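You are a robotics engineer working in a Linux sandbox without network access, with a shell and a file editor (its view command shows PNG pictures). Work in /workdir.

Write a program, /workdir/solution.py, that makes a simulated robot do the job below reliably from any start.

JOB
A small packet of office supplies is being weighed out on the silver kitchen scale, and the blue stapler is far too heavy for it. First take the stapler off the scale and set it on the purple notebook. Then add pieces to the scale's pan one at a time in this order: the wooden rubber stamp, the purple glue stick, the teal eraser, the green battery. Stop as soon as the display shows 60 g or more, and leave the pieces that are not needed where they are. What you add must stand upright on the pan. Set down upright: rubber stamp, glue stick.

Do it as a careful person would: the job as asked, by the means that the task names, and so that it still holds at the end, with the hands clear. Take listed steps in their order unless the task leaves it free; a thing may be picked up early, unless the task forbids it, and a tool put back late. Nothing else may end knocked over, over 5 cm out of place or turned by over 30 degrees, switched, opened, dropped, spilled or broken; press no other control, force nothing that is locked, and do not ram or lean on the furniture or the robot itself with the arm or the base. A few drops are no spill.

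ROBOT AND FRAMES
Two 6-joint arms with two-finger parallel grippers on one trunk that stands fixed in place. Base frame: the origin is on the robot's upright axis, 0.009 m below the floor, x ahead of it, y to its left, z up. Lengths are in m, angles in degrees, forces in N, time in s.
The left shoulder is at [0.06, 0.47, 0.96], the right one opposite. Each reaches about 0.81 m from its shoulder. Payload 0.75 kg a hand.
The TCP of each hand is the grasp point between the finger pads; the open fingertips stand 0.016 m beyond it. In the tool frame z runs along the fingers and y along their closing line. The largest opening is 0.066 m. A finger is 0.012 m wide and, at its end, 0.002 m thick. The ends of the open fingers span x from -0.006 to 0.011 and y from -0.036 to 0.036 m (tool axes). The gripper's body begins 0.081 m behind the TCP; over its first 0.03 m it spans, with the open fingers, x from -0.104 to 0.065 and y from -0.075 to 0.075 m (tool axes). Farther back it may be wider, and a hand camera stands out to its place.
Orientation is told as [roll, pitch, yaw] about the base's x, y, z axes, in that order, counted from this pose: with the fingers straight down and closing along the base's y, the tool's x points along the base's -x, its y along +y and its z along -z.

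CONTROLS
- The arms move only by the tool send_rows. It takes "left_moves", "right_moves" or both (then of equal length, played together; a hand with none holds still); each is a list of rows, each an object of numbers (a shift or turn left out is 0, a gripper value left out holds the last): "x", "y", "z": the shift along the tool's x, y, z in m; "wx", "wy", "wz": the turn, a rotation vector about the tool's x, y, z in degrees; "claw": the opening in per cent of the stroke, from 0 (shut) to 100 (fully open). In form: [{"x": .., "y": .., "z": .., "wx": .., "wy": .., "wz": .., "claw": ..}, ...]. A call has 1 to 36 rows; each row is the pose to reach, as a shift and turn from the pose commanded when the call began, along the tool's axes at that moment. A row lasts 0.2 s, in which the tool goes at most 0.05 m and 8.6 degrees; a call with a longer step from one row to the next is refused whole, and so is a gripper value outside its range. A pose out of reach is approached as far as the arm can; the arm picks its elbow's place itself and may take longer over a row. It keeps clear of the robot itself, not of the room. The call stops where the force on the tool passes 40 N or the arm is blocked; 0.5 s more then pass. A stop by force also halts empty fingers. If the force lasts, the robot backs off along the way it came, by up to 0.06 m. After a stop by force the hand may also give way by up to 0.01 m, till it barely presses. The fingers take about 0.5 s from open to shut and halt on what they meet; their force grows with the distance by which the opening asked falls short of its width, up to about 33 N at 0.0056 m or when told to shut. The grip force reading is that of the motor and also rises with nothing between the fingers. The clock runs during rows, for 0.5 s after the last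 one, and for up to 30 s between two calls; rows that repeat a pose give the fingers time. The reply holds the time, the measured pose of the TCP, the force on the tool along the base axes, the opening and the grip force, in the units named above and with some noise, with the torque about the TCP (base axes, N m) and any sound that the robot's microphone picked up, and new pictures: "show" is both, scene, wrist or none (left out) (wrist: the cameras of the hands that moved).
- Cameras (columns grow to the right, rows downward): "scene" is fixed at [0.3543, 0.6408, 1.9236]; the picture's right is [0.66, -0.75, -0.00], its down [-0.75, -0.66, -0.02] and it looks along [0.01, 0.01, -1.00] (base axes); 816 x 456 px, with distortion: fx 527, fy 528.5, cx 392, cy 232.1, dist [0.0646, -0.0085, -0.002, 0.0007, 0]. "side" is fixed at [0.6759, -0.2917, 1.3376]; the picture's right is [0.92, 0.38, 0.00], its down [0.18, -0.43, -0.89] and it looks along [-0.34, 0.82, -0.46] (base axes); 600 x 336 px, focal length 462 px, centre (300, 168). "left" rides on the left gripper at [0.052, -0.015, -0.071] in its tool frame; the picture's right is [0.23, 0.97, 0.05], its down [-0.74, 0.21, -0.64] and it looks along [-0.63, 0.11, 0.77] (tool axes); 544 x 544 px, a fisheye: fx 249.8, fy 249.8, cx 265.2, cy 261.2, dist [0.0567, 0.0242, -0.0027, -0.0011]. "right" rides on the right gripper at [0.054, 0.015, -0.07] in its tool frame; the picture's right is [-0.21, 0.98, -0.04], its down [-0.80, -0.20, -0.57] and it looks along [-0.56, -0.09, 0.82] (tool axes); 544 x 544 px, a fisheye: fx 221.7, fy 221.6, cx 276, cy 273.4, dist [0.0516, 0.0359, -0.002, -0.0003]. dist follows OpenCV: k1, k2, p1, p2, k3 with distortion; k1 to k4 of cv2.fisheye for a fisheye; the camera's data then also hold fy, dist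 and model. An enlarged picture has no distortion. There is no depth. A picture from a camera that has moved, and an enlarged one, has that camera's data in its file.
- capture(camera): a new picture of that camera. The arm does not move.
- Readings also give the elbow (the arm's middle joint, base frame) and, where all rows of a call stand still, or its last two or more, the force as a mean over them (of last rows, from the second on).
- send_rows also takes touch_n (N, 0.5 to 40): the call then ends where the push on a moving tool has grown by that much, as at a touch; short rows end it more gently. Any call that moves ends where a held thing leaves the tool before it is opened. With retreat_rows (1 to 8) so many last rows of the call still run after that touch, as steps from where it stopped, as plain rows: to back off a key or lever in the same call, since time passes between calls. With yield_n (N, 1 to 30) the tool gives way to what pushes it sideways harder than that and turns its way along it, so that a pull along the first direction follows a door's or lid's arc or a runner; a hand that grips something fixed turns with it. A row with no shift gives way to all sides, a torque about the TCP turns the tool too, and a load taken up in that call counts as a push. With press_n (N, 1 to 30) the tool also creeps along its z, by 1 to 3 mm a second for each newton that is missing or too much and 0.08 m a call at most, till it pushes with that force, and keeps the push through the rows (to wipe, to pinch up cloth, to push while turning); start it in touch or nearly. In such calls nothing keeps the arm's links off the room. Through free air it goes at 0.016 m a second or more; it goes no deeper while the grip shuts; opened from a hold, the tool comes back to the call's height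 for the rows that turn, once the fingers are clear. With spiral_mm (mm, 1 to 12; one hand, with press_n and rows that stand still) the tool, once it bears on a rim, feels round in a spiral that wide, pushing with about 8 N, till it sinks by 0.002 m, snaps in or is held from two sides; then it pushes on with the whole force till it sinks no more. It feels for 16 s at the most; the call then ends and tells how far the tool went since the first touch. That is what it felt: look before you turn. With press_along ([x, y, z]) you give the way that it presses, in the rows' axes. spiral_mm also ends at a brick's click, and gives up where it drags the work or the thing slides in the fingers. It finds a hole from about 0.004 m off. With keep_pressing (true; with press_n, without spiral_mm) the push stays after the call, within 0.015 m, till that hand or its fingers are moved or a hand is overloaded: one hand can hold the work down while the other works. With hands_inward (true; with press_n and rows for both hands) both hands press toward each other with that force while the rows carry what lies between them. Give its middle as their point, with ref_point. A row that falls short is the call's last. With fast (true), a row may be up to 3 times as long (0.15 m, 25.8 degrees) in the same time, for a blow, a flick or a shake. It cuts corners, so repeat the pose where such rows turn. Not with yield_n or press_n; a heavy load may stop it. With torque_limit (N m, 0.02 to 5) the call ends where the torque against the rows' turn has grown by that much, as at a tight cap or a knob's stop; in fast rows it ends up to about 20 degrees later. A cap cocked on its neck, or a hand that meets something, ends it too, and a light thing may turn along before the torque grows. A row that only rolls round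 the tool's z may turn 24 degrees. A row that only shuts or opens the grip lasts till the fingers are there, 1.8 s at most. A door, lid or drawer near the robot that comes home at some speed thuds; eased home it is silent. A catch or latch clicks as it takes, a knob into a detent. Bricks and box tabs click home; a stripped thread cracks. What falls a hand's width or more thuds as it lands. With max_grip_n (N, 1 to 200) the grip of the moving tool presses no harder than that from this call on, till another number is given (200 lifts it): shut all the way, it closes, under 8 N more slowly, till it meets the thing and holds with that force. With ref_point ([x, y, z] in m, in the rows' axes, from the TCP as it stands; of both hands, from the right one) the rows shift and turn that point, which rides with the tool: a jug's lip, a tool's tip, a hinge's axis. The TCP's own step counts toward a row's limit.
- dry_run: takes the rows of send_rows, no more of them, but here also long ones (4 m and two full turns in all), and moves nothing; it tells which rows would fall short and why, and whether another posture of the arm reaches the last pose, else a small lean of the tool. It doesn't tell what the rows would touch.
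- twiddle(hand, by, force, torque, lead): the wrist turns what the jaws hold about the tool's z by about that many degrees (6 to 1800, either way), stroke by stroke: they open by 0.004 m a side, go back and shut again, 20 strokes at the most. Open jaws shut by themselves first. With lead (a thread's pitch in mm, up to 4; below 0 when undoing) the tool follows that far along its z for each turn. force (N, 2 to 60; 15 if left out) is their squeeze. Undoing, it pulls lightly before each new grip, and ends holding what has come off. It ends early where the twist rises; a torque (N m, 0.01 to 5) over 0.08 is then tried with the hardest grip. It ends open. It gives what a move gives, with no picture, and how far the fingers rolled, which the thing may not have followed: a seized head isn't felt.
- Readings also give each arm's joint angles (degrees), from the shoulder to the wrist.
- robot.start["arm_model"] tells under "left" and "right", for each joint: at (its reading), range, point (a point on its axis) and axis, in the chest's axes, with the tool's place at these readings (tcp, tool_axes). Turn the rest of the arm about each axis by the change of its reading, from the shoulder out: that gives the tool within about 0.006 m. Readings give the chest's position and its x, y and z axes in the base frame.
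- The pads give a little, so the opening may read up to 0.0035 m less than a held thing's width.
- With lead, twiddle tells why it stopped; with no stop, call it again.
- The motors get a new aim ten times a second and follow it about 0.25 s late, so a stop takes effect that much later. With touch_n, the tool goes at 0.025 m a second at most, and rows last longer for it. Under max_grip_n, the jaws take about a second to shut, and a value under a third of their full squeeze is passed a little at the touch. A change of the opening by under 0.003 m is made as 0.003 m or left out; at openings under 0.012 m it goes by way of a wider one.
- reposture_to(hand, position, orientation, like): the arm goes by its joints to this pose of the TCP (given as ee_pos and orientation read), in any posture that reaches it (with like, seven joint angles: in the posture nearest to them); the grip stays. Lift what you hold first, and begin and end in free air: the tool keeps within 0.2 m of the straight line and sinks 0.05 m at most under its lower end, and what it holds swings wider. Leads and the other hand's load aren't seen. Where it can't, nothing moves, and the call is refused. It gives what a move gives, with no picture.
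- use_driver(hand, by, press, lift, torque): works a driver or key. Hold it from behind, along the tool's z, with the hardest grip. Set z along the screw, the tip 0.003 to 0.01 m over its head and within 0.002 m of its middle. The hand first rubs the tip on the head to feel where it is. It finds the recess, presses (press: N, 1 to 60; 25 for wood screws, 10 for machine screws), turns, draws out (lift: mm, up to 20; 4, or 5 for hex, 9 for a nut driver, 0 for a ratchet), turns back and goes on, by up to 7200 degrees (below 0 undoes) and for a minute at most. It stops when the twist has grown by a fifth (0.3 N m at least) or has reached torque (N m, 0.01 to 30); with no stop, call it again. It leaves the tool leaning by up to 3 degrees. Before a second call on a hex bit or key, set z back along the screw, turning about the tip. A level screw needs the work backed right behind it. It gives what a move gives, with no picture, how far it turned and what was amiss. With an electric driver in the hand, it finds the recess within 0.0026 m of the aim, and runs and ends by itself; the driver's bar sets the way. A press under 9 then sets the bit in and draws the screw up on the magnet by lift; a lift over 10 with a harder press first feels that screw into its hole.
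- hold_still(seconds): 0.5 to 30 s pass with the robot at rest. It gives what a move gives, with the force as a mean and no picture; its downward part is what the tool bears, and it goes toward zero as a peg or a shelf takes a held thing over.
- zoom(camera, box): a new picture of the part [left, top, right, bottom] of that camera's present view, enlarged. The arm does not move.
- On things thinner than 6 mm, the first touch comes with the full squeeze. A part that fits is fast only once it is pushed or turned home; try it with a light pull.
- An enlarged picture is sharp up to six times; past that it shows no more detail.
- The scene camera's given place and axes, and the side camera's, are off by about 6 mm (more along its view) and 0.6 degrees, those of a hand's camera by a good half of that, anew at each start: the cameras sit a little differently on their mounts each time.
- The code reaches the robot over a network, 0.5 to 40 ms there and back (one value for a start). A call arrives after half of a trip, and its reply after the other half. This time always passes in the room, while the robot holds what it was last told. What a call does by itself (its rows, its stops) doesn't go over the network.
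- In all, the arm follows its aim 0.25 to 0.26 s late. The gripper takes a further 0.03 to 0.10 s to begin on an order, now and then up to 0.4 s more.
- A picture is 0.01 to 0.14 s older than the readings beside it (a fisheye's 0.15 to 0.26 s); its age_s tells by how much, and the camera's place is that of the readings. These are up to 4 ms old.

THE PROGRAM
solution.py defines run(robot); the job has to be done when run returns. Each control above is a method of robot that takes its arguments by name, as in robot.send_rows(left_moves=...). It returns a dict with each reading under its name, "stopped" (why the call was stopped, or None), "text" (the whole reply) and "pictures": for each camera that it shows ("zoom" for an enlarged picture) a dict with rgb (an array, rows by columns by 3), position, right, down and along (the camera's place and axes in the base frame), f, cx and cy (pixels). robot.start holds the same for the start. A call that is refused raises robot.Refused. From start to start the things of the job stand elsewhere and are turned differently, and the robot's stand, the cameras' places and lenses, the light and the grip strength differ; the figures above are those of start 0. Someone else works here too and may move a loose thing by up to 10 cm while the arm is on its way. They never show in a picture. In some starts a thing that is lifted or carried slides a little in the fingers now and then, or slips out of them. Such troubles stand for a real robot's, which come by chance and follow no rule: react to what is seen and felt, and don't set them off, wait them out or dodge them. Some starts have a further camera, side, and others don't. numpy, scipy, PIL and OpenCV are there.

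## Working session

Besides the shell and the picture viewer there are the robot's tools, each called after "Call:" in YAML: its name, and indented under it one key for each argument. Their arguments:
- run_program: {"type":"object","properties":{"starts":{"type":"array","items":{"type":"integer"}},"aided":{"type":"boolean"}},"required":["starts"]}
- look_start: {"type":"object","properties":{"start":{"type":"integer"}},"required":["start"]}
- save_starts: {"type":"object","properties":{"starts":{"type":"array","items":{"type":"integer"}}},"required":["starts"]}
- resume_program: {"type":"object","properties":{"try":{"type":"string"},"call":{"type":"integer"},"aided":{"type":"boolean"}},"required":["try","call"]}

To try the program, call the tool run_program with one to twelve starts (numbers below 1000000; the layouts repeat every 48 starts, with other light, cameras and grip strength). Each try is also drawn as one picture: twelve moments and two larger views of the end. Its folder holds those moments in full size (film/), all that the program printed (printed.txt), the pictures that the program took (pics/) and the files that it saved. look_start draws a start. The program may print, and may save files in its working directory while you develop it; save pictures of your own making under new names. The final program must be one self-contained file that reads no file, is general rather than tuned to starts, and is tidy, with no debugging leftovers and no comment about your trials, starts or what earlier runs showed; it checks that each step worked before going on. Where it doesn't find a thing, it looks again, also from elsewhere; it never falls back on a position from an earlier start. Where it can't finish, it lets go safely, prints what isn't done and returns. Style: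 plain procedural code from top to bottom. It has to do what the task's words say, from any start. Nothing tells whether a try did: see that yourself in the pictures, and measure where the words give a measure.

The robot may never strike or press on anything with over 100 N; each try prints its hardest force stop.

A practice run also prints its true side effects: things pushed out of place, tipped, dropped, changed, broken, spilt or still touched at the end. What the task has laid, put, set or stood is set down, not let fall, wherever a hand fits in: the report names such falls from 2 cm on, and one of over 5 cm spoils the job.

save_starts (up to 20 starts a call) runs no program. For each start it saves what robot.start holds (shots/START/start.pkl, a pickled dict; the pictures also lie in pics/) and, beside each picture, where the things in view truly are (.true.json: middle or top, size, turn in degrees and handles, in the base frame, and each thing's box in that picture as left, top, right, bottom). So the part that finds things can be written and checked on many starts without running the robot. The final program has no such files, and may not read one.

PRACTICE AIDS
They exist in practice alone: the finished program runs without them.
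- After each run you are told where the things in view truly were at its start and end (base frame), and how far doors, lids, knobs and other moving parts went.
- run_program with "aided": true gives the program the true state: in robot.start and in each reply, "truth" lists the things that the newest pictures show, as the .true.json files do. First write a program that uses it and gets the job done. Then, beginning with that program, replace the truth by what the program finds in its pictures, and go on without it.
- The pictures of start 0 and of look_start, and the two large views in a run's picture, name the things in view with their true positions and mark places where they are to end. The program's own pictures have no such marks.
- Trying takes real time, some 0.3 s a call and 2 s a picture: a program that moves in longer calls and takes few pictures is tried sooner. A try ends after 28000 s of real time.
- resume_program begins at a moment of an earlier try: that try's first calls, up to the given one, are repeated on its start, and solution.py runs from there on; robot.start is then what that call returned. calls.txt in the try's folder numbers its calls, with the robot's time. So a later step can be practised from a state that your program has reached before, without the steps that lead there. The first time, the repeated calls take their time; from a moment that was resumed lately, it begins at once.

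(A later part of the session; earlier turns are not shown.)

Call:
run_program:
  starts: [106,107,109,110,111,113,114,115]

```text
start 106: the program ran to its end; ended at 139 s after 133 calls; force stops 0; side effects: none; picture: runs/011_start106/film.png
truly, at the start (base frame, m): stapler middle [0.491, 0.037, 0.787], turned -84.0 degrees; notebook middle [0.402, 0.271, 0.759], turned 2.0 degrees; rubber stamp middle [0.244, 0.14, 0.792], turned 135.0 degrees; kitchen scale pan top [0.491, 0.037, 0.771], turned -84.0 degrees; glue stick middle [0.337, -0.081, 0.801], turned 136.0 degrees; kitchen scale tare button middle [0.393, -0.029, 0.772], slid to -0.0 (shut 0.0, open 0.002); eraser middle [0.298, -0.03, 0.759], turned -146.0 degrees; punch lever middle [0.461, -0.241, 0.819], turned to -0.0 degrees (shut 0.0, open 30.0); stapler arm middle [0.484, 0.036, 0.81], turned to -0.0 degrees (shut 0.0, open 6.0); hole punch middle [0.452, -0.24, 0.776], turned -100.0 degrees; kitchen scale middle [0.473, 0.035, 0.762], turned -84.0 degrees; battery middle [0.549, -0.129, 0.76], turned -110.0 degrees; clear key middle [0.579, -0.218, 0.768], slid to -0.0 (shut 0.0, open 0.002); one key middle [0.601, -0.204, 0.768], slid to -0.0 (shut 0.0, open 0.002); zero key middle [0.594, -0.241, 0.768], slid to -0.0 (shut 0.0, open 0.002); four key middle [0.623, -0.19, 0.768], slid to -0.0 (shut 0.0, open 0.002)
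truly, at the end (base frame, m): stapler middle [0.406, 0.268, 0.782], turned -27.0 degrees; notebook middle [0.402, 0.272, 0.759], turned 2.0 degrees; rubber stamp middle [0.502, 0.068, 0.81], turned -159.0 degrees; kitchen scale pan top [0.491, 0.037, 0.771], turned -84.0 degrees; glue stick middle [0.467, 0.007, 0.819], turned 121.0 degrees; punch lever middle [0.461, -0.241, 0.819], turned to -0.0 degrees (shut 0.0, open 30.0); stapler arm middle [0.403, 0.262, 0.805], turned to -0.0 degrees (shut 0.0, open 6.0); hole punch middle [0.452, -0.24, 0.776], turned -100.0 degrees; document middle [0.57, 0.527, 0.754], its own corners [[0.444, 0.658, 0.753], [0.405, 0.452, 0.755], [0.696, 0.396, 0.753], [0.736, 0.602, 0.755]], 100% lying open; document middle [0.603, 0.56, 0.754], its own corners [[0.479, 0.692, 0.754], [0.437, 0.487, 0.753], [0.728, 0.428, 0.754], [0.77, 0.633, 0.759]], 100% lying open
truly, parts that move: kitchen scale tare button slides from 0 (shut) to 2 (open) mm: -0 at the start, -0 to -0 on the way, -0 at the end; punch lever turns from 0 (shut) to 30 (open) degrees: -0 at the start, -0 to -0 on the way, -0 at the end; stapler arm turns from 0 (shut) to 6 (open) degrees: -0 at the start, -0 to -0 on the way, -0 at the end; clear key slides from 0 (shut) to 2 (open) mm: -0 at the start, -0 to -0 on the way, -0 at the end; one key slides from 0 (shut) to 2 (open) mm: -0 at the start, -0 to -0 on the way, -0 at the end; zero key slides from 0 (shut) to 2 (open) mm: -0 at the start, -0 to -0 on the way, -0 at the end; four key slides from 0 (shut) to 2 (open) mm: -0 at the start, -0 to -0 on the way, -0 at the end; seven key slides from 0 (shut) to 2 (open) mm: -0 at the start, -0 to -0 on the way, -0 at the end
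stapl l3 s1/0 g5 =0 | stamp l4 g-0 =45 | glue  r3 g3 =85 | Done.

start 107: the program ran to its end; ended at 134 s after 125 calls; force stops 0; side effects: none; picture: runs/011_start107/film.png
truly, at the start (base frame, m): stapler middle [0.518, 0.024, 0.792], turned -95.0 degrees; notebook middle [0.403, 0.253, 0.764], turned 8.0 degrees; rubber stamp middle [0.338, 0.065, 0.797], turned 129.0 degrees; kitchen scale pan top [0.518, 0.024, 0.776], turned -95.0 degrees; glue stick middle [0.417, -0.126, 0.806], turned 30.0 degrees; eraser middle [0.333, -0.065, 0.763], turned -117.0 degrees; stapler arm middle [0.511, 0.024, 0.814], turned to -0.0 degrees (shut 0.0, open 6.0); kitchen scale tare button middle [0.409, -0.021, 0.777], slid to -0.0 (shut 0.0, open 0.002); kitchen scale middle [0.5, 0.026, 0.767], turned -95.0 degrees; document middle [0.662, 0.445, 0.759], its own corners [[0.483, 0.475, 0.758], [0.575, 0.286, 0.76], [0.842, 0.415, 0.761], [0.75, 0.604, 0.761]], 100% lying open; document middle [0.559, 0.539, 0.759], its own corners [[0.427, 0.664, 0.758], [0.398, 0.456, 0.76], [0.692, 0.414, 0.758], [0.721, 0.622, 0.76]], 100% lying open; document middle [0.686, 0.428, 0.76], its own corners [[0.506, 0.457, 0.76], [0.599, 0.268, 0.759], [0.865, 0.399, 0.763], [0.773, 0.587, 0.76]], 100% lying open; punch lever middle [0.517, -0.244, 0.823], turned to -0.0 degrees (shut 0.0, open 30.0); punch pins middle [0.489, -0.262, 0.799], slid to -0.0 (shut 0.0, open 0.008); battery middle [0.509, -0.109, 0.765], turned -59.0 degrees; document middle [0.691, 0.476, 0.759], its own corners [[0.514, 0.518, 0.759], [0.593, 0.323, 0.758], [0.868, 0.434, 0.762], [0.789, 0.629, 0.76]], 100% lying open
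truly, at the end (base frame, m): stapler middle [0.407, 0.253, 0.787], turned -22.0 degrees; notebook middle [0.403, 0.253, 0.764], turned 8.0 degrees; rubber stamp middle [0.52, 0.055, 0.815], turned 159.0 degrees; kitchen scale pan top [0.518, 0.024, 0.776], turned -95.0 degrees; glue stick middle [0.5, -0.003, 0.824], turned 73.0 degrees; punch pins middle [0.489, -0.262, 0.799], slid to -0.0 (shut 0.0, open 0.008); punch lever middle [0.517, -0.244, 0.823], turned to -0.0 degrees (shut 0.0, open 30.0); stapler arm middle [0.404, 0.246, 0.809], turned to -0.0 degrees (shut 0.0, open 6.0); document middle [0.559, 0.539, 0.759], its own corners [[0.427, 0.664, 0.758], [0.398, 0.456, 0.76], [0.692, 0.414, 0.758], [0.721, 0.622, 0.76]], 100% lying open; hole punch middle [0.509, -0.249, 0.781], turned -57.0 degrees
truly, parts that move: stapler arm turns from 0 (shut) to 6 (open) degrees: -0 at the start, -0 to -0 on the way, -0 at the end; kitchen scale tare button slides from 0 (shut) to 2 (open) mm: -0 at the start, -0 to -0 on the way, -0 at the end; punch lever turns from 0 (shut) to 30 (open) degrees: -0 at the start, -0 to -0 on the way, -0 at the end; punch pins slides from 0 (shut) to 8 (open) mm: -0 at the start, -0 to -0 on the way, -0 at the end; clear key slides from 0 (shut) to 2 (open) mm: -0 at the start, -0 to -0 on the way, -0 at the end; one key slides from 0 (shut) to 2 (open) mm: -0 at the start, -0 to -0 on the way, -0 at the end; four key slides from 0 (shut) to 2 (open) mm: -0 at the start, -0 to -0 on the way, -0 at the end; seven key slides from 0 (shut) to 2 (open) mm: -0 at the start, -0 to -0 on the way, -0 at the end
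stapl l4 g1 =0 | stamp l4 s3/1 g-1 =45 | glue  r3 g1 =85 | Done.

start 109: the program ran to its end; ended at 136 s after 122 calls; force stops 0; side effects: none; picture: runs/011_start109/film.png
truly, at the start (base frame, m): stapler middle [0.611, 0.411, 0.792], turned -102.0 degrees; notebook middle [0.532, 0.64, 0.765], turned -5.0 degrees; rubber stamp middle [0.437, 0.457, 0.797], turned -82.0 degrees; kitchen scale pan top [0.611, 0.411, 0.776], turned -102.0 degrees; glue stick middle [0.453, 0.175, 0.807], turned 89.0 degrees; eraser middle [0.403, 0.331, 0.764], turned -101.0 degrees; kitchen scale tare button middle [0.498, 0.378, 0.777], slid to -0.0 (shut 0.0, open 0.002); punch lever middle [0.596, 0.105, 0.824], turned to -0.0 degrees (shut 0.0, open 30.0); battery middle [0.529, 0.219, 0.765], turned -66.0 degrees; hole punch middle [0.587, 0.106, 0.782], turned -100.0 degrees; stapler arm middle [0.605, 0.412, 0.815], turned to -0.0 degrees (shut 0.0, open 6.0); kitchen scale middle [0.594, 0.415, 0.767], turned -102.0 degrees
truly, at the end (base frame, m): stapler middle [0.536, 0.64, 0.787], turned -36.0 degrees; notebook middle [0.532, 0.64, 0.765], turned -5.0 degrees; rubber stamp middle [0.62, 0.442, 0.815], turned -102.0 degrees; kitchen scale pan top [0.611, 0.411, 0.776], turned -102.0 degrees; glue stick middle [0.605, 0.367, 0.825], turned 98.0 degrees; copier start button middle [0.378, -0.678, 1.031], slid to -0.0 (shut 0.0, open 0.002); eraser middle [0.403, 0.331, 0.764], turned -101.0 degrees
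truly, parts that move: kitchen scale tare button slides from 0 (shut) to 2 (open) mm: -0 at the start, -0 to -0 on the way, -0 at the end; punch lever turns from 0 (shut) to 30 (open) degrees: -0 at the start, -0 to -0 on the way, -0 at the end; stapler arm turns from 0 (shut) to 6 (open) degrees: -0 at the start, -0 to -0 on the way, -0 at the end; seven key slides from 0 (shut) to 2 (open) mm: -0 at the start, -0 to -0 on the way, -0 at the end; four key slides from 0 (shut) to 2 (open) mm: -0 at the start, -0 to -0 on the way, -0 at the end; one key slides from 0 (shut) to 2 (open) mm: -0 at the start, -0 to -0 on the way, -0 at the end; clear key slides from 0 (shut) to 2 (open) mm: -0 at the start, -0 to -0 on the way, -0 at the end; punch pins slides from 0 (shut) to 8 (open) mm: -0 at the start, -0 to -0 on the way, -0 at the end
stapl l2 g-0 =0 | stamp l3 g1 =45 | glue  l2 g5 =85 | Done.

start 110: the program ran to its end; ended at 131 s after 121 calls; force stops 0; side effects: none; picture: runs/011_start110/film.png
truly, at the start (base frame, m): stapler middle [0.512, 0.015, 0.782], turned -98.0 degrees; notebook middle [0.421, 0.243, 0.755], turned 4.0 degrees; rubber stamp middle [0.354, 0.078, 0.787], turned -106.0 degrees; kitchen scale pan top [0.512, 0.015, 0.766], turned -98.0 degrees; glue stick middle [0.387, -0.228, 0.797], turned -129.0 degrees; eraser middle [0.34, -0.065, 0.754], turned -75.0 degrees; kitchen scale tare button middle [0.401, -0.025, 0.767], slid to -0.0 (shut 0.0, open 0.002); stapler arm middle [0.505, 0.016, 0.805], turned to -0.0 degrees (shut 0.0, open 6.0); battery middle [0.478, -0.166, 0.755], turned -134.0 degrees; kitchen scale middle [0.494, 0.018, 0.757], turned -98.0 degrees; punch pins middle [0.497,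 -0.275, 0.79], slid to -0.0 (shut 0.0, open 0.008); punch lever middle [0.53, -0.272, 0.814], turned to -0.0 degrees (shut 0.0, open 30.0); hole punch middle [0.521, -0.273, 0.772], turned -84.0 degrees; clear key middle [0.619, -0.202, 0.764], slid to -0.0 (shut 0.0, open 0.002); zero key middle [0.621, -0.229, 0.764], slid to -0.0 (shut 0.0, open 0.002); one key middle [0.645, -0.2, 0.764], slid to -0.0 (shut 0.0, open 0.002)
truly, at the end (base frame, m): stapler middle [0.424, 0.237, 0.777], turned -26.0 degrees; notebook middle [0.421, 0.243, 0.755], turned 4.0 degrees; rubber stamp middle [0.502, 0.045, 0.805], turned -99.0 degrees; kitchen scale pan top [0.512, 0.015, 0.766], turned -98.0 degrees; glue stick middle [0.494, -0.027, 0.815], turned -115.0 degrees; punch pins middle [0.497, -0.275, 0.79], slid to -0.0 (shut 0.0, open 0.008); punch lever middle [0.53, -0.272, 0.814], turned to -0.0 degrees (shut 0.0, open 30.0); stapler arm middle [0.421, 0.231, 0.8], turned to -0.0 degrees (shut 0.0, open 6.0); hole punch middle [0.521, -0.273, 0.772], turned -84.0 degrees; document middle [0.588, 0.521, 0.75], its own corners [[0.462, 0.652, 0.748], [0.423, 0.445, 0.751], [0.715, 0.391, 0.749], [0.753, 0.597, 0.751]], 100% lying open
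truly, parts that move: kitchen scale tare button slides from 0 (shut) to 2 (open) mm: -0 at the start, -0 to -0 on the way, -0 at the end; stapler arm turns from 0 (shut) to 6 (open) degrees: -0 at the start, -0 to -0 on the way, -0 at the end; punch pins slides from 0 (shut) to 8 (open) mm: -0 at the start, -0 to -0 on the way, -0 at the end; punch lever turns from 0 (shut) to 30 (open) degrees: -0 at the start, -0 to -0 on the way, -0 at the end; clear key slides from 0 (shut) to 2 (open) mm: -0 at the start, -0 to -0 on the way, -0 at the end; zero key slides from 0 (shut) to 2 (open) mm: -0 at the start, -0 to -0 on the way, -0 at the end; one key slides from 0 (shut) to 2 (open) mm: -0 at the start, -0 to -0 on the way, -0 at the end; four key slides from 0 (shut) to 2 (open) mm: -0 at the start, -0 to -0 on the way, -0 at the end
stapl l4 g1 =0 | stamp l3 g-0 =45 | glue  r4 g0 =85 | Done.

start 111: the program ran to its end; ended at 156 s after 137 calls; force stops 0; side effects: none; picture: runs/011_start111/film.png
truly, at the start (base frame, m): stapler middle [0.526, -0.095, 0.79], turned -102.0 degrees; notebook middle [0.441, 0.14, 0.762], turned 176.0 degrees; rubber stamp middle [0.339, -0.041, 0.795], turned -23.0 degrees; kitchen scale pan top [0.526, -0.095, 0.774], turned -102.0 degrees; glue stick middle [0.315, -0.3, 0.804], turned 13.0 degrees; kitchen scale tare button middle [0.413, -0.126, 0.775], slid to -0.0 (shut 0.0, open 0.002); punch lever middle [0.421, -0.37, 0.821], turned to -0.0 degrees (shut 0.0, open 30.0); eraser middle [0.286, -0.163, 0.762], turned -60.0 degrees; stapler arm middle [0.519, -0.093, 0.813], turned to -0.0 degrees (shut 0.0, open 6.0); punch pins middle [0.389, -0.378, 0.798], slid to -0.0 (shut 0.0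, open 0.008); battery middle [0.497, -0.22, 0.763], turned -123.0 degrees; kitchen scale middle [0.508, -0.091, 0.765], turned -102.0 degrees; hole punch middle [0.412, -0.372, 0.779], turned -75.0 degrees; clear key middle [0.571, -0.336, 0.771], slid to -0.0 (shut 0.0, open 0.002); one key middle [0.595, -0.325, 0.771], slid to -0.0 (shut 0.0, open 0.002); zero key middle [0.582, -0.36, 0.771], slid to -0.0 (shut 0.0, open 0.002)
truly, at the end (base frame, m): stapler middle [0.405, 0.112, 0.785], turned -18.0 degrees; notebook middle [0.441, 0.14, 0.762], turned 176.0 degrees; rubber stamp middle [0.548, -0.068, 0.813], turned -27.0 degrees; kitchen scale pan top [0.526, -0.095, 0.774], turned -102.0 degrees; glue stick middle [0.522, -0.123, 0.822], turned 39.0 degrees; punch lever middle [0.421, -0.37, 0.821], turned to -0.0 degrees (shut 0.0, open 30.0); punch pins middle [0.389, -0.378, 0.798], slid to -0.0 (shut 0.0, open 0.008); hole punch middle [0.412, -0.372, 0.779], turned -75.0 degrees; zero key middle [0.582, -0.36, 0.771], slid to -0.0 (shut 0.0, open 0.002); clear key middle [0.571, -0.336, 0.771], slid to -0.0 (shut 0.0, open 0.002); equals key middle [0.593, -0.385, 0.771], slid to -0.0 (shut 0.0, open 0.002); plus key middle [0.604, -0.41, 0.771], slid to -0.0 (shut 0.0, open 0.002); eraser middle [0.286, -0.163, 0.762], turned -60.0 degrees; battery middle [0.497, -0.22, 0.763], turned -123.0 degrees; two key middle [0.606, -0.35, 0.771], slid to -0.0 (shut 0.0, open 0.002); one key middle [0.595, -0.325, 0.771], slid to -0.0 (shut 0.0, open 0.002)
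truly, parts that move: kitchen scale tare button slides from 0 (shut) to 2 (open) mm: -0 at the start, -0 to -0 on the way, -0 at the end; punch lever turns from 0 (shut) to 30 (open) degrees: -0 at the start, -0 to -0 on the way, -0 at the end; stapler arm turns from 0 (shut) to 6 (open) degrees: -0 at the start, -0 to -0 on the way, -0 at the end; punch pins slides from 0 (shut) to 8 (open) mm: -0 at the start, -0 to -0 on the way, -0 at the end; clear key slides from 0 (shut) to 2 (open) mm: -0 at the start, -0 to -0 on the way, -0 at the end; one key slides from 0 (shut) to 2 (open) mm: -0 at the start, -0 to -0 on the way, -0 at the end; zero key slides from 0 (shut) to 2 (open) mm: -0 at the start, -0 to -0 on the way, -0 at the end; equals key slides from 0 (shut) to 2 (open) mm: -0 at the start, -0 to -0 on the way, -0 at the end
stapl r5 Xtake@18 stapl r7 g4 =0 | stamp r3 g0 =45 | glue  r2 g-0 =85 | Done.

start 113: the program ran to its end; ended at 140 s after 133 calls; force stops 0; side effects: none; picture: runs/011_start113/film.png
truly, at the start (base frame, m): stapler middle [0.501, 0.034, 0.776], turned -97.0 degrees; notebook middle [0.379, 0.257, 0.749], turned 3.0 degrees; rubber stamp middle [0.243, 0.03, 0.781], turned -17.0 degrees; kitchen scale pan top [0.501, 0.034, 0.76], turned -97.0 degrees; glue stick middle [0.356, -0.112, 0.791], turned 2.0 degrees; kitchen scale tare button middle [0.391, -0.008, 0.761], slid to -0.0 (shut 0.0, open 0.002); eraser middle [0.269, -0.044, 0.748], turned -86.0 degrees; punch lever middle [0.47, -0.267, 0.808], turned to -0.0 degrees (shut 0.0, open 30.0); punch pins middle [0.437, -0.275, 0.784], slid to -0.0 (shut 0.0, open 0.008); stapler arm middle [0.494, 0.035, 0.799], turned to -0.0 degrees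 (shut 0.0, open 6.0); battery middle [0.523, -0.127, 0.749], turned -144.0 degrees; kitchen scale middle [0.483, 0.036, 0.751], turned -97.0 degrees; hole punch middle [0.461, -0.269, 0.766], turned -77.0 degrees; clear key middle [0.613, -0.195, 0.758], slid to -0.0 (shut 0.0, open 0.002); zero key middle [0.616, -0.222, 0.758], slid to -0.0 (shut 0.0, open 0.002); one key middle [0.639, -0.193, 0.758], slid to -0.0 (shut 0.0, open 0.002)
truly, at the end (base frame, m): stapler middle [0.382, 0.256, 0.771], turned -27.0 degrees; notebook middle [0.379, 0.257, 0.749], turned 3.0 degrees; rubber stamp middle [0.518, 0.063, 0.799], turned 39.0 degrees; kitchen scale pan top [0.501, 0.034, 0.76], turned -97.0 degrees; glue stick middle [0.468, 0.008, 0.809], turned 34.0 degrees; punch lever middle [0.47, -0.267, 0.808], turned to -0.0 degrees (shut 0.0, open 30.0); stapler arm middle [0.379, 0.25, 0.794], turned to -0.0 degrees (shut 0.0, open 6.0); hole punch middle [0.461, -0.269, 0.766], turned -77.0 degrees; document middle [0.549, 0.532, 0.744], its own corners [[0.418, 0.658, 0.743], [0.386, 0.45, 0.745], [0.68, 0.406, 0.743], [0.711, 0.613, 0.745]], 100% lying open; document middle [0.58, 0.566, 0.744], its own corners [[0.45, 0.693, 0.744], [0.417, 0.486, 0.743], [0.71, 0.439, 0.743], [0.744, 0.646, 0.748]], 100% lying open
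truly, parts that move: kitchen scale tare button slides from 0 (shut) to 2 (open) mm: -0 at the start, -0 to -0 on the way, -0 at the end; punch lever turns from 0 (shut) to 30 (open) degrees: -0 at the start, -0 to -0 on the way, -0 at the end; punch pins slides from 0 (shut) to 8 (open) mm: -0 at the start, -0 to -0 on the way, -0 at the end; stapler arm turns from 0 (shut) to 6 (open) degrees: -0 at the start, -0 to 0.1 on the way, -0 at the end; clear key slides from 0 (shut) to 2 (open) mm: -0 at the start, -0 to -0 on the way, -0 at the end; zero key slides from 0 (shut) to 2 (open) mm: -0 at the start, -0 to -0 on the way, -0 at the end; one key slides from 0 (shut) to 2 (open) mm: -0 at the start, -0 to -0 on the way, -0 at the end; four key slides from 0 (shut) to 2 (open) mm: -0 at the start, -0 to -0 on the way, -0 at the end
stapl l3 g-0 =0 | stamp l5 g-2 =45 | glue  r3 g1 =85 | Done.

start 114: the program ran to its end; ended at 147 s after 136 calls; force stops 0; side effects: none; picture: runs/011_start114/film.png
truly, at the start (base frame, m): stapler middle [0.508, -0.091, 0.787], turned -98.0 degrees; notebook middle [0.44, 0.159, 0.759], turned -13.0 degrees; rubber stamp middle [0.243, -0.016, 0.792], turned -124.0 degrees; kitchen scale pan top [0.508, -0.091, 0.771], turned -98.0 degrees; glue stick middle [0.346, -0.278, 0.801], turned -74.0 degrees; kitchen scale tare button middle [0.398, -0.132, 0.772], slid to -0.0 (shut 0.0, open 0.002); eraser middle [0.286, -0.156, 0.758], turned -53.0 degrees; stapler arm middle [0.501, -0.09, 0.809], turned to -0.0 degrees (shut 0.0, open 6.0); battery middle [0.434, -0.251, 0.76], turned -146.0 degrees; kitchen scale middle [0.49, -0.089, 0.762], turned -98.0 degrees; punch lever middle [0.448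, -0.376, 0.818], turned to -0.0 degrees (shut 0.0, open 30.0); punch pins middle [0.415, -0.381, 0.794], slid to -0.0 (shut 0.0, open 0.008); hole punch middle [0.439, -0.378, 0.776], turned -82.0 degrees; clear key middle [0.626, -0.298, 0.768], slid to -0.0 (shut 0.0, open 0.002); zero key middle [0.614, -0.322, 0.768], slid to -0.0 (shut 0.0, open 0.002); equals key middle [0.603, -0.347, 0.768], slid to -0.0 (shut 0.0, open 0.002)
truly, at the end (base frame, m): stapler middle [0.444, 0.157, 0.782], turned -44.0 degrees; notebook middle [0.44, 0.159, 0.759], turned -13.0 degrees; rubber stamp middle [0.527, -0.064, 0.81], turned -174.0 degrees; kitchen scale pan top [0.508, -0.091, 0.771], turned -98.0 degrees; glue stick middle [0.476, -0.117, 0.819], turned -31.0 degrees; punch lever middle [0.448, -0.376, 0.818], turned to -0.0 degrees (shut 0.0, open 30.0); hole punch middle [0.439, -0.378, 0.776], turned -82.0 degrees; battery middle [0.434, -0.251, 0.76], turned -146.0 degrees; plus key middle [0.592, -0.371, 0.768], slid to -0.0 (shut 0.0, open 0.002); eraser middle [0.286, -0.156, 0.758], turned -53.0 degrees; equals key middle [0.603, -0.347, 0.768], slid to -0.0 (shut 0.0, open 0.002); minus key middle [0.616, -0.382, 0.768], slid to -0.0 (shut 0.0, open 0.002)
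truly, parts that move: kitchen scale tare button slides from 0 (shut) to 2 (open) mm: -0 at the start, -0 to -0 on the way, -0 at the end; stapler arm turns from 0 (shut) to 6 (open) degrees: -0 at the start, -0 to -0 on the way, -0 at the end; punch lever turns from 0 (shut) to 30 (open) degrees: -0 at the start, -0 to -0 on the way, -0 at the end; punch pins slides from 0 (shut) to 8 (open) mm: -0 at the start, -0 to -0 on the way, -0 at the end; clear key slides from 0 (shut) to 2 (open) mm: -0 at the start, -0 to -0 on the way, -0 at the end; zero key slides from 0 (shut) to 2 (open) mm: -0 at the start, -0 to -0 on the way, -0 at the end; equals key slides from 0 (shut) to 2 (open) mm: -0 at the start, -0 to -0 on the way, -0 at the end; plus key slides from 0 (shut) to 2 (open) mm: -0 at the start, -0 to -0 on the way, -0 at the end
stapl r6 Xtake@17 stapl l5 g4 =0 | stamp r4 g-2 =45 | glue  r2 g2 =85 | Done.

start 115: the program ran to its end; ended at 144 s after 126 calls; force stops 0; side effects: none; picture: runs/011_start115/film.png
truly, at the start (base frame, m): stapler middle [0.549, 0.004, 0.778], turned -91.0 degrees; notebook middle [0.423, 0.211, 0.751], turned 8.0 degrees; rubber stamp middle [0.241, 0.057, 0.783], turned 108.0 degrees; kitchen scale pan top [0.549, 0.004, 0.762], turned -91.0 degrees; glue stick middle [0.358, -0.217, 0.793], turned -79.0 degrees; eraser middle [0.33, -0.144, 0.75], turned -102.0 degrees; kitchen scale tare button middle [0.444, -0.049, 0.763], slid to -0.0 (shut 0.0, open 0.002); stapler arm middle [0.542, 0.004, 0.801], turned to -0.0 degrees (shut 0.0, open 6.0); kitchen scale middle [0.531, 0.005, 0.753], turned -91.0 degrees; punch lever middle [0.537, -0.306, 0.81], turned to -0.0 degrees (shut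 0.0, open 30.0); battery middle [0.586, -0.147, 0.751], turned -103.0 degrees; hole punch middle [0.527, -0.306, 0.768], turned -85.0 degrees
truly, at the end (base frame, m): stapler middle [0.427, 0.208, 0.773], turned -23.0 degrees; notebook middle [0.423, 0.211, 0.751], turned 8.0 degrees; rubber stamp middle [0.567, 0.034, 0.801], turned -151.0 degrees; kitchen scale pan top [0.549, 0.004, 0.762], turned -91.0 degrees; glue stick middle [0.519, -0.026, 0.811], turned -34.0 degrees; punch pins middle [0.503, -0.308, 0.786], slid to -0.0 (shut 0.0, open 0.008); punch lever middle [0.537, -0.306, 0.81], turned to -0.0 degrees (shut 0.0, open 30.0); hole punch middle [0.527, -0.306, 0.768], turned -85.0 degrees; document middle [0.58, 0.501, 0.746], its own corners [[0.446, 0.625, 0.745], [0.419, 0.416, 0.747], [0.713, 0.378, 0.745], [0.741, 0.586, 0.747]], 100% lying open; stapler arm middle [0.424, 0.202, 0.796], turned to -0.0 degrees (shut 0.0, open 6.0); document middle [0.611, 0.536, 0.746], its own corners [[0.479, 0.661, 0.746], [0.449, 0.453, 0.745], [0.744, 0.411, 0.745], [0.773, 0.619, 0.75]], 100% lying open
truly, parts that move: kitchen scale tare button slides from 0 (shut) to 2 (open) mm: -0 at the start, -0 to -0 on the way, -0 at the end; stapler arm turns from 0 (shut) to 6 (open) degrees: -0 at the start, -0 to -0 on the way, -0 at the end; punch lever turns from 0 (shut) to 30 (open) degrees: -0 at the start, -0 to -0 on the way, -0 at the end; clear key slides from 0 (shut) to 2 (open) mm: -0 at the start, -0 to -0 on the way, -0 at the end; zero key slides from 0 (shut) to 2 (open) mm: -0 at the start, -0 to -0 on the way, -0 at the end; one key slides from 0 (shut) to 2 (open) mm: -0 at the start, -0 to -0 on the way, -0 at the end; equals key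 slides from 0 (shut) to 2 (open) mm: -0 at the start, -0 to -0 on the way, -0 at the end; black clip jaw turns from 0 (shut) to 30 (open) degrees: -0 at the start, -0 to -0 on the way, -0 at the end
stapl l5 g2 =0 | stamp l5 s2/1 g2 =45 | glue  r4 g-1 =85 | Done.
```

```bash
cd /workdir && ls && wc -l src/*.py && cat mk.sh && cat exp/spy.py
```

```text
an1.py
an2.py
an3.py
an4.py
an5.py
an6.py
an7.py
an8.py
dev.py
ed.py
exp
masks.py
mk.sh
pics
runs
sheet.py
shots
show.py
solution.py
src
start0
tmp
trace.py
   73 src/10_geom.py
   71 src/20_shapes.py
  111 src/30_camera.py
  132 src/40_fit.py
  147 src/50_arm.py
  131 src/60_find.py
  206 src/70_plan.py
   91 src/80_look.py
   43 src/85_display.py
  115 src/88_survey.py
  137 src/90_handle.py
   60 src/95_run.py
 1317 total
#!/bin/sh
cd /workdir; cat src/*.py $1 > solution.py; python -c "import solution"


import pickle, traceback
LOG=[]; TXT=[]; JOB={}
def say(*a): TXT.append('%3d '%len(LOG)+' '.join(str(x) for x in a))
def mm(v): return (np.asarray(v)*1000).round().astype(int)
class Spy:
    def __init__(s,r): s.r=r; s.start=r.start; s.Refused=r.Refused; s.tag=''
    def __getattr__(s,n):
        def f(**k):
            r=getattr(s.r,n)(**k); LOG.append((s.tag,n,k,r))
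            if r.get('stopped') or 'out of reach' in r['text']: print('STOP',len(LOG)-1,s.tag,(r['stopped'] or 'reach')[:40]); say('STOP',r['stopped'])
            return r
        return f
def snap(job):
    return {'things':dict(job['things']),'level':job['level'],'left':dict(job['left']),'right':dict(job['right'])}
def hook(name,after=None,tag=False):
    f=globals()[name]
    def g(*a,**k):
        if tag: old=JOB['spy'].tag; JOB['spy'].tag=name
        before=snap(a[0]) if name in('look','refit_held') else None
        r=f(*a,**k)
        if before: LOG[-1][3]['before_'+name]=before; LOG[-1][3]['args_'+name]=a[1:] if name=='look' else None
        if tag: JOB['spy'].tag=old
        if after: after(r,*a)
        return r
    globals()[name]=g
def _look(v,job,h,*a):
    LOG[-1][3].update(state=snap(job),view={k:v[k] for k in('pose','desk','grey','score')}); arm=job[h]
    say('look',h[0],'%.2f'%v['score'],mm(arm['offset'][:3,3]),np.degrees(difference(np.eye(4),arm['twist'])[3:]).round().astype(int))
def _refit(r,job,h,v):
    LOG[-1][3].update(state=snap(job)); arm=job[h]; Q=true_pose(arm)@arm['held']; d=difference(LOG[-1][3]['before_refit_held'][h]['held'],arm['held'])
    TXT[-1]+=' held %.2f %.2f/%.2f tilt %.0f h %.0f o %.1f'%(arm['match'],*r,tilt(Q),1000*(Q[2,3]-job['level']),1000*arm['opening'])+(' SLID %s %s'%(mm(d[:3]),np.degrees(d[3:]).round()) if np.abs(d).max()>1e-6 else '')
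    if arm['holds']:
        sup='notebook' if arm['holds']=='stapler' else 'scale'; B=[(SHAPES[sup],job['things'][sup])]; S=hand_bodies(arm)+bodies_of(job,[sup,arm['holds']])
        TXT[-1]+=' sup %.2f/%d'%(agreement(v,B,S),len(outline(v,B,S)[0]))
    if np.abs(d).max()>1e-6: JOB['line'].append('s%.0f/%.0f'%(1000*np.linalg.norm(d[:3]),np.degrees(np.linalg.norm(d[3:]))))
def _refine(r,v,n,*a): JOB['last']=r[1]
def _sight(r,job,h,v,n): TXT[-1]+=' sight %s %.2f %s'%(n,JOB['last'],None if r is None else mm((r-job['things'][n])[:2,3]))
def _survey(r,job,needed):
    LOG[-1][3].update(survey=snap(job),clutter=job.get('clutter'),bare=job.get('bare'),scene={k:job['scene'][k] for k in('desk','grey')})
    say('survey',r,'L%.3f'%job['level'],JOB.pop('sc',''),' '.join('%s%s%s'%(n[:5],mm(p[:2,3]),'' if tilt(p)<9 else 'L') for n,p in job['things'].items()))
def _match(r,job,v,n,pl): JOB['sc']=JOB.get('sc','')+'%s%.0f '%(n[0]+n[3],100*r[1]); LOG[-1][3].update(match=(n,pl,r))
def _plan(b,job,n,sup):
    say('PLAN',n,b and '%s c%.1f lean %.0f to %s'%(b['hand'],b['cost'],180-tilt(b['route'][0]),mm((b['route'][-1]@b['held'])[:3,3])))
    JOB['line'].append('%s %s'%(n[:5],b and '%s%.0f'%(b['hand'][0],b['cost'])))
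def _flag(name):
    def f(r,*a):
        if not r: say('FAIL',name); JOB['line'].append('X%s@%d'%(name,len(LOG)))
    return f
def _lower(r,job,h,goal): g=1000*(job[h]['pose'][2,3]-goal[2,3]); say('lowered gap %.1f'%g); JOB['line'].append('g%.0f'%g)
hook('look',_look); hook('refit_held',_refit); hook('refine',_refine); hook('sight',_sight); hook('survey',_survey,True); hook('match',_match); hook('plan',_plan)
hook('take',_flag('take'),True); hook('carry',_flag('carry'),True); hook('set_down',None,True); hook('lower',_lower,True); hook('let_go',None,True); hook('park',None,True)
hook('view_from_hand',lambda r,*a: JOB['line'].append('HANDVIEW'),True)
hook('weigh',lambda r,*a: (say('weigh',r),JOB['line'].append('=%s |'%r)),True)
_run=run; _print=print
def print(*a):
    if not str(a[0]).startswith('The display'): JOB['line'].append(' '.join(map(str,a)))
def run(robot):
    JOB.update(spy=Spy(robot),line=[]); LOG.append(('start','start',{},robot.start))
    try: _run(JOB['spy'])
    finally:
        _print(' '.join(JOB['line'])); open('trace.txt','w').write('\n'.join(TXT)); pickle.dump(LOG,open('log.pkl','wb'))
```

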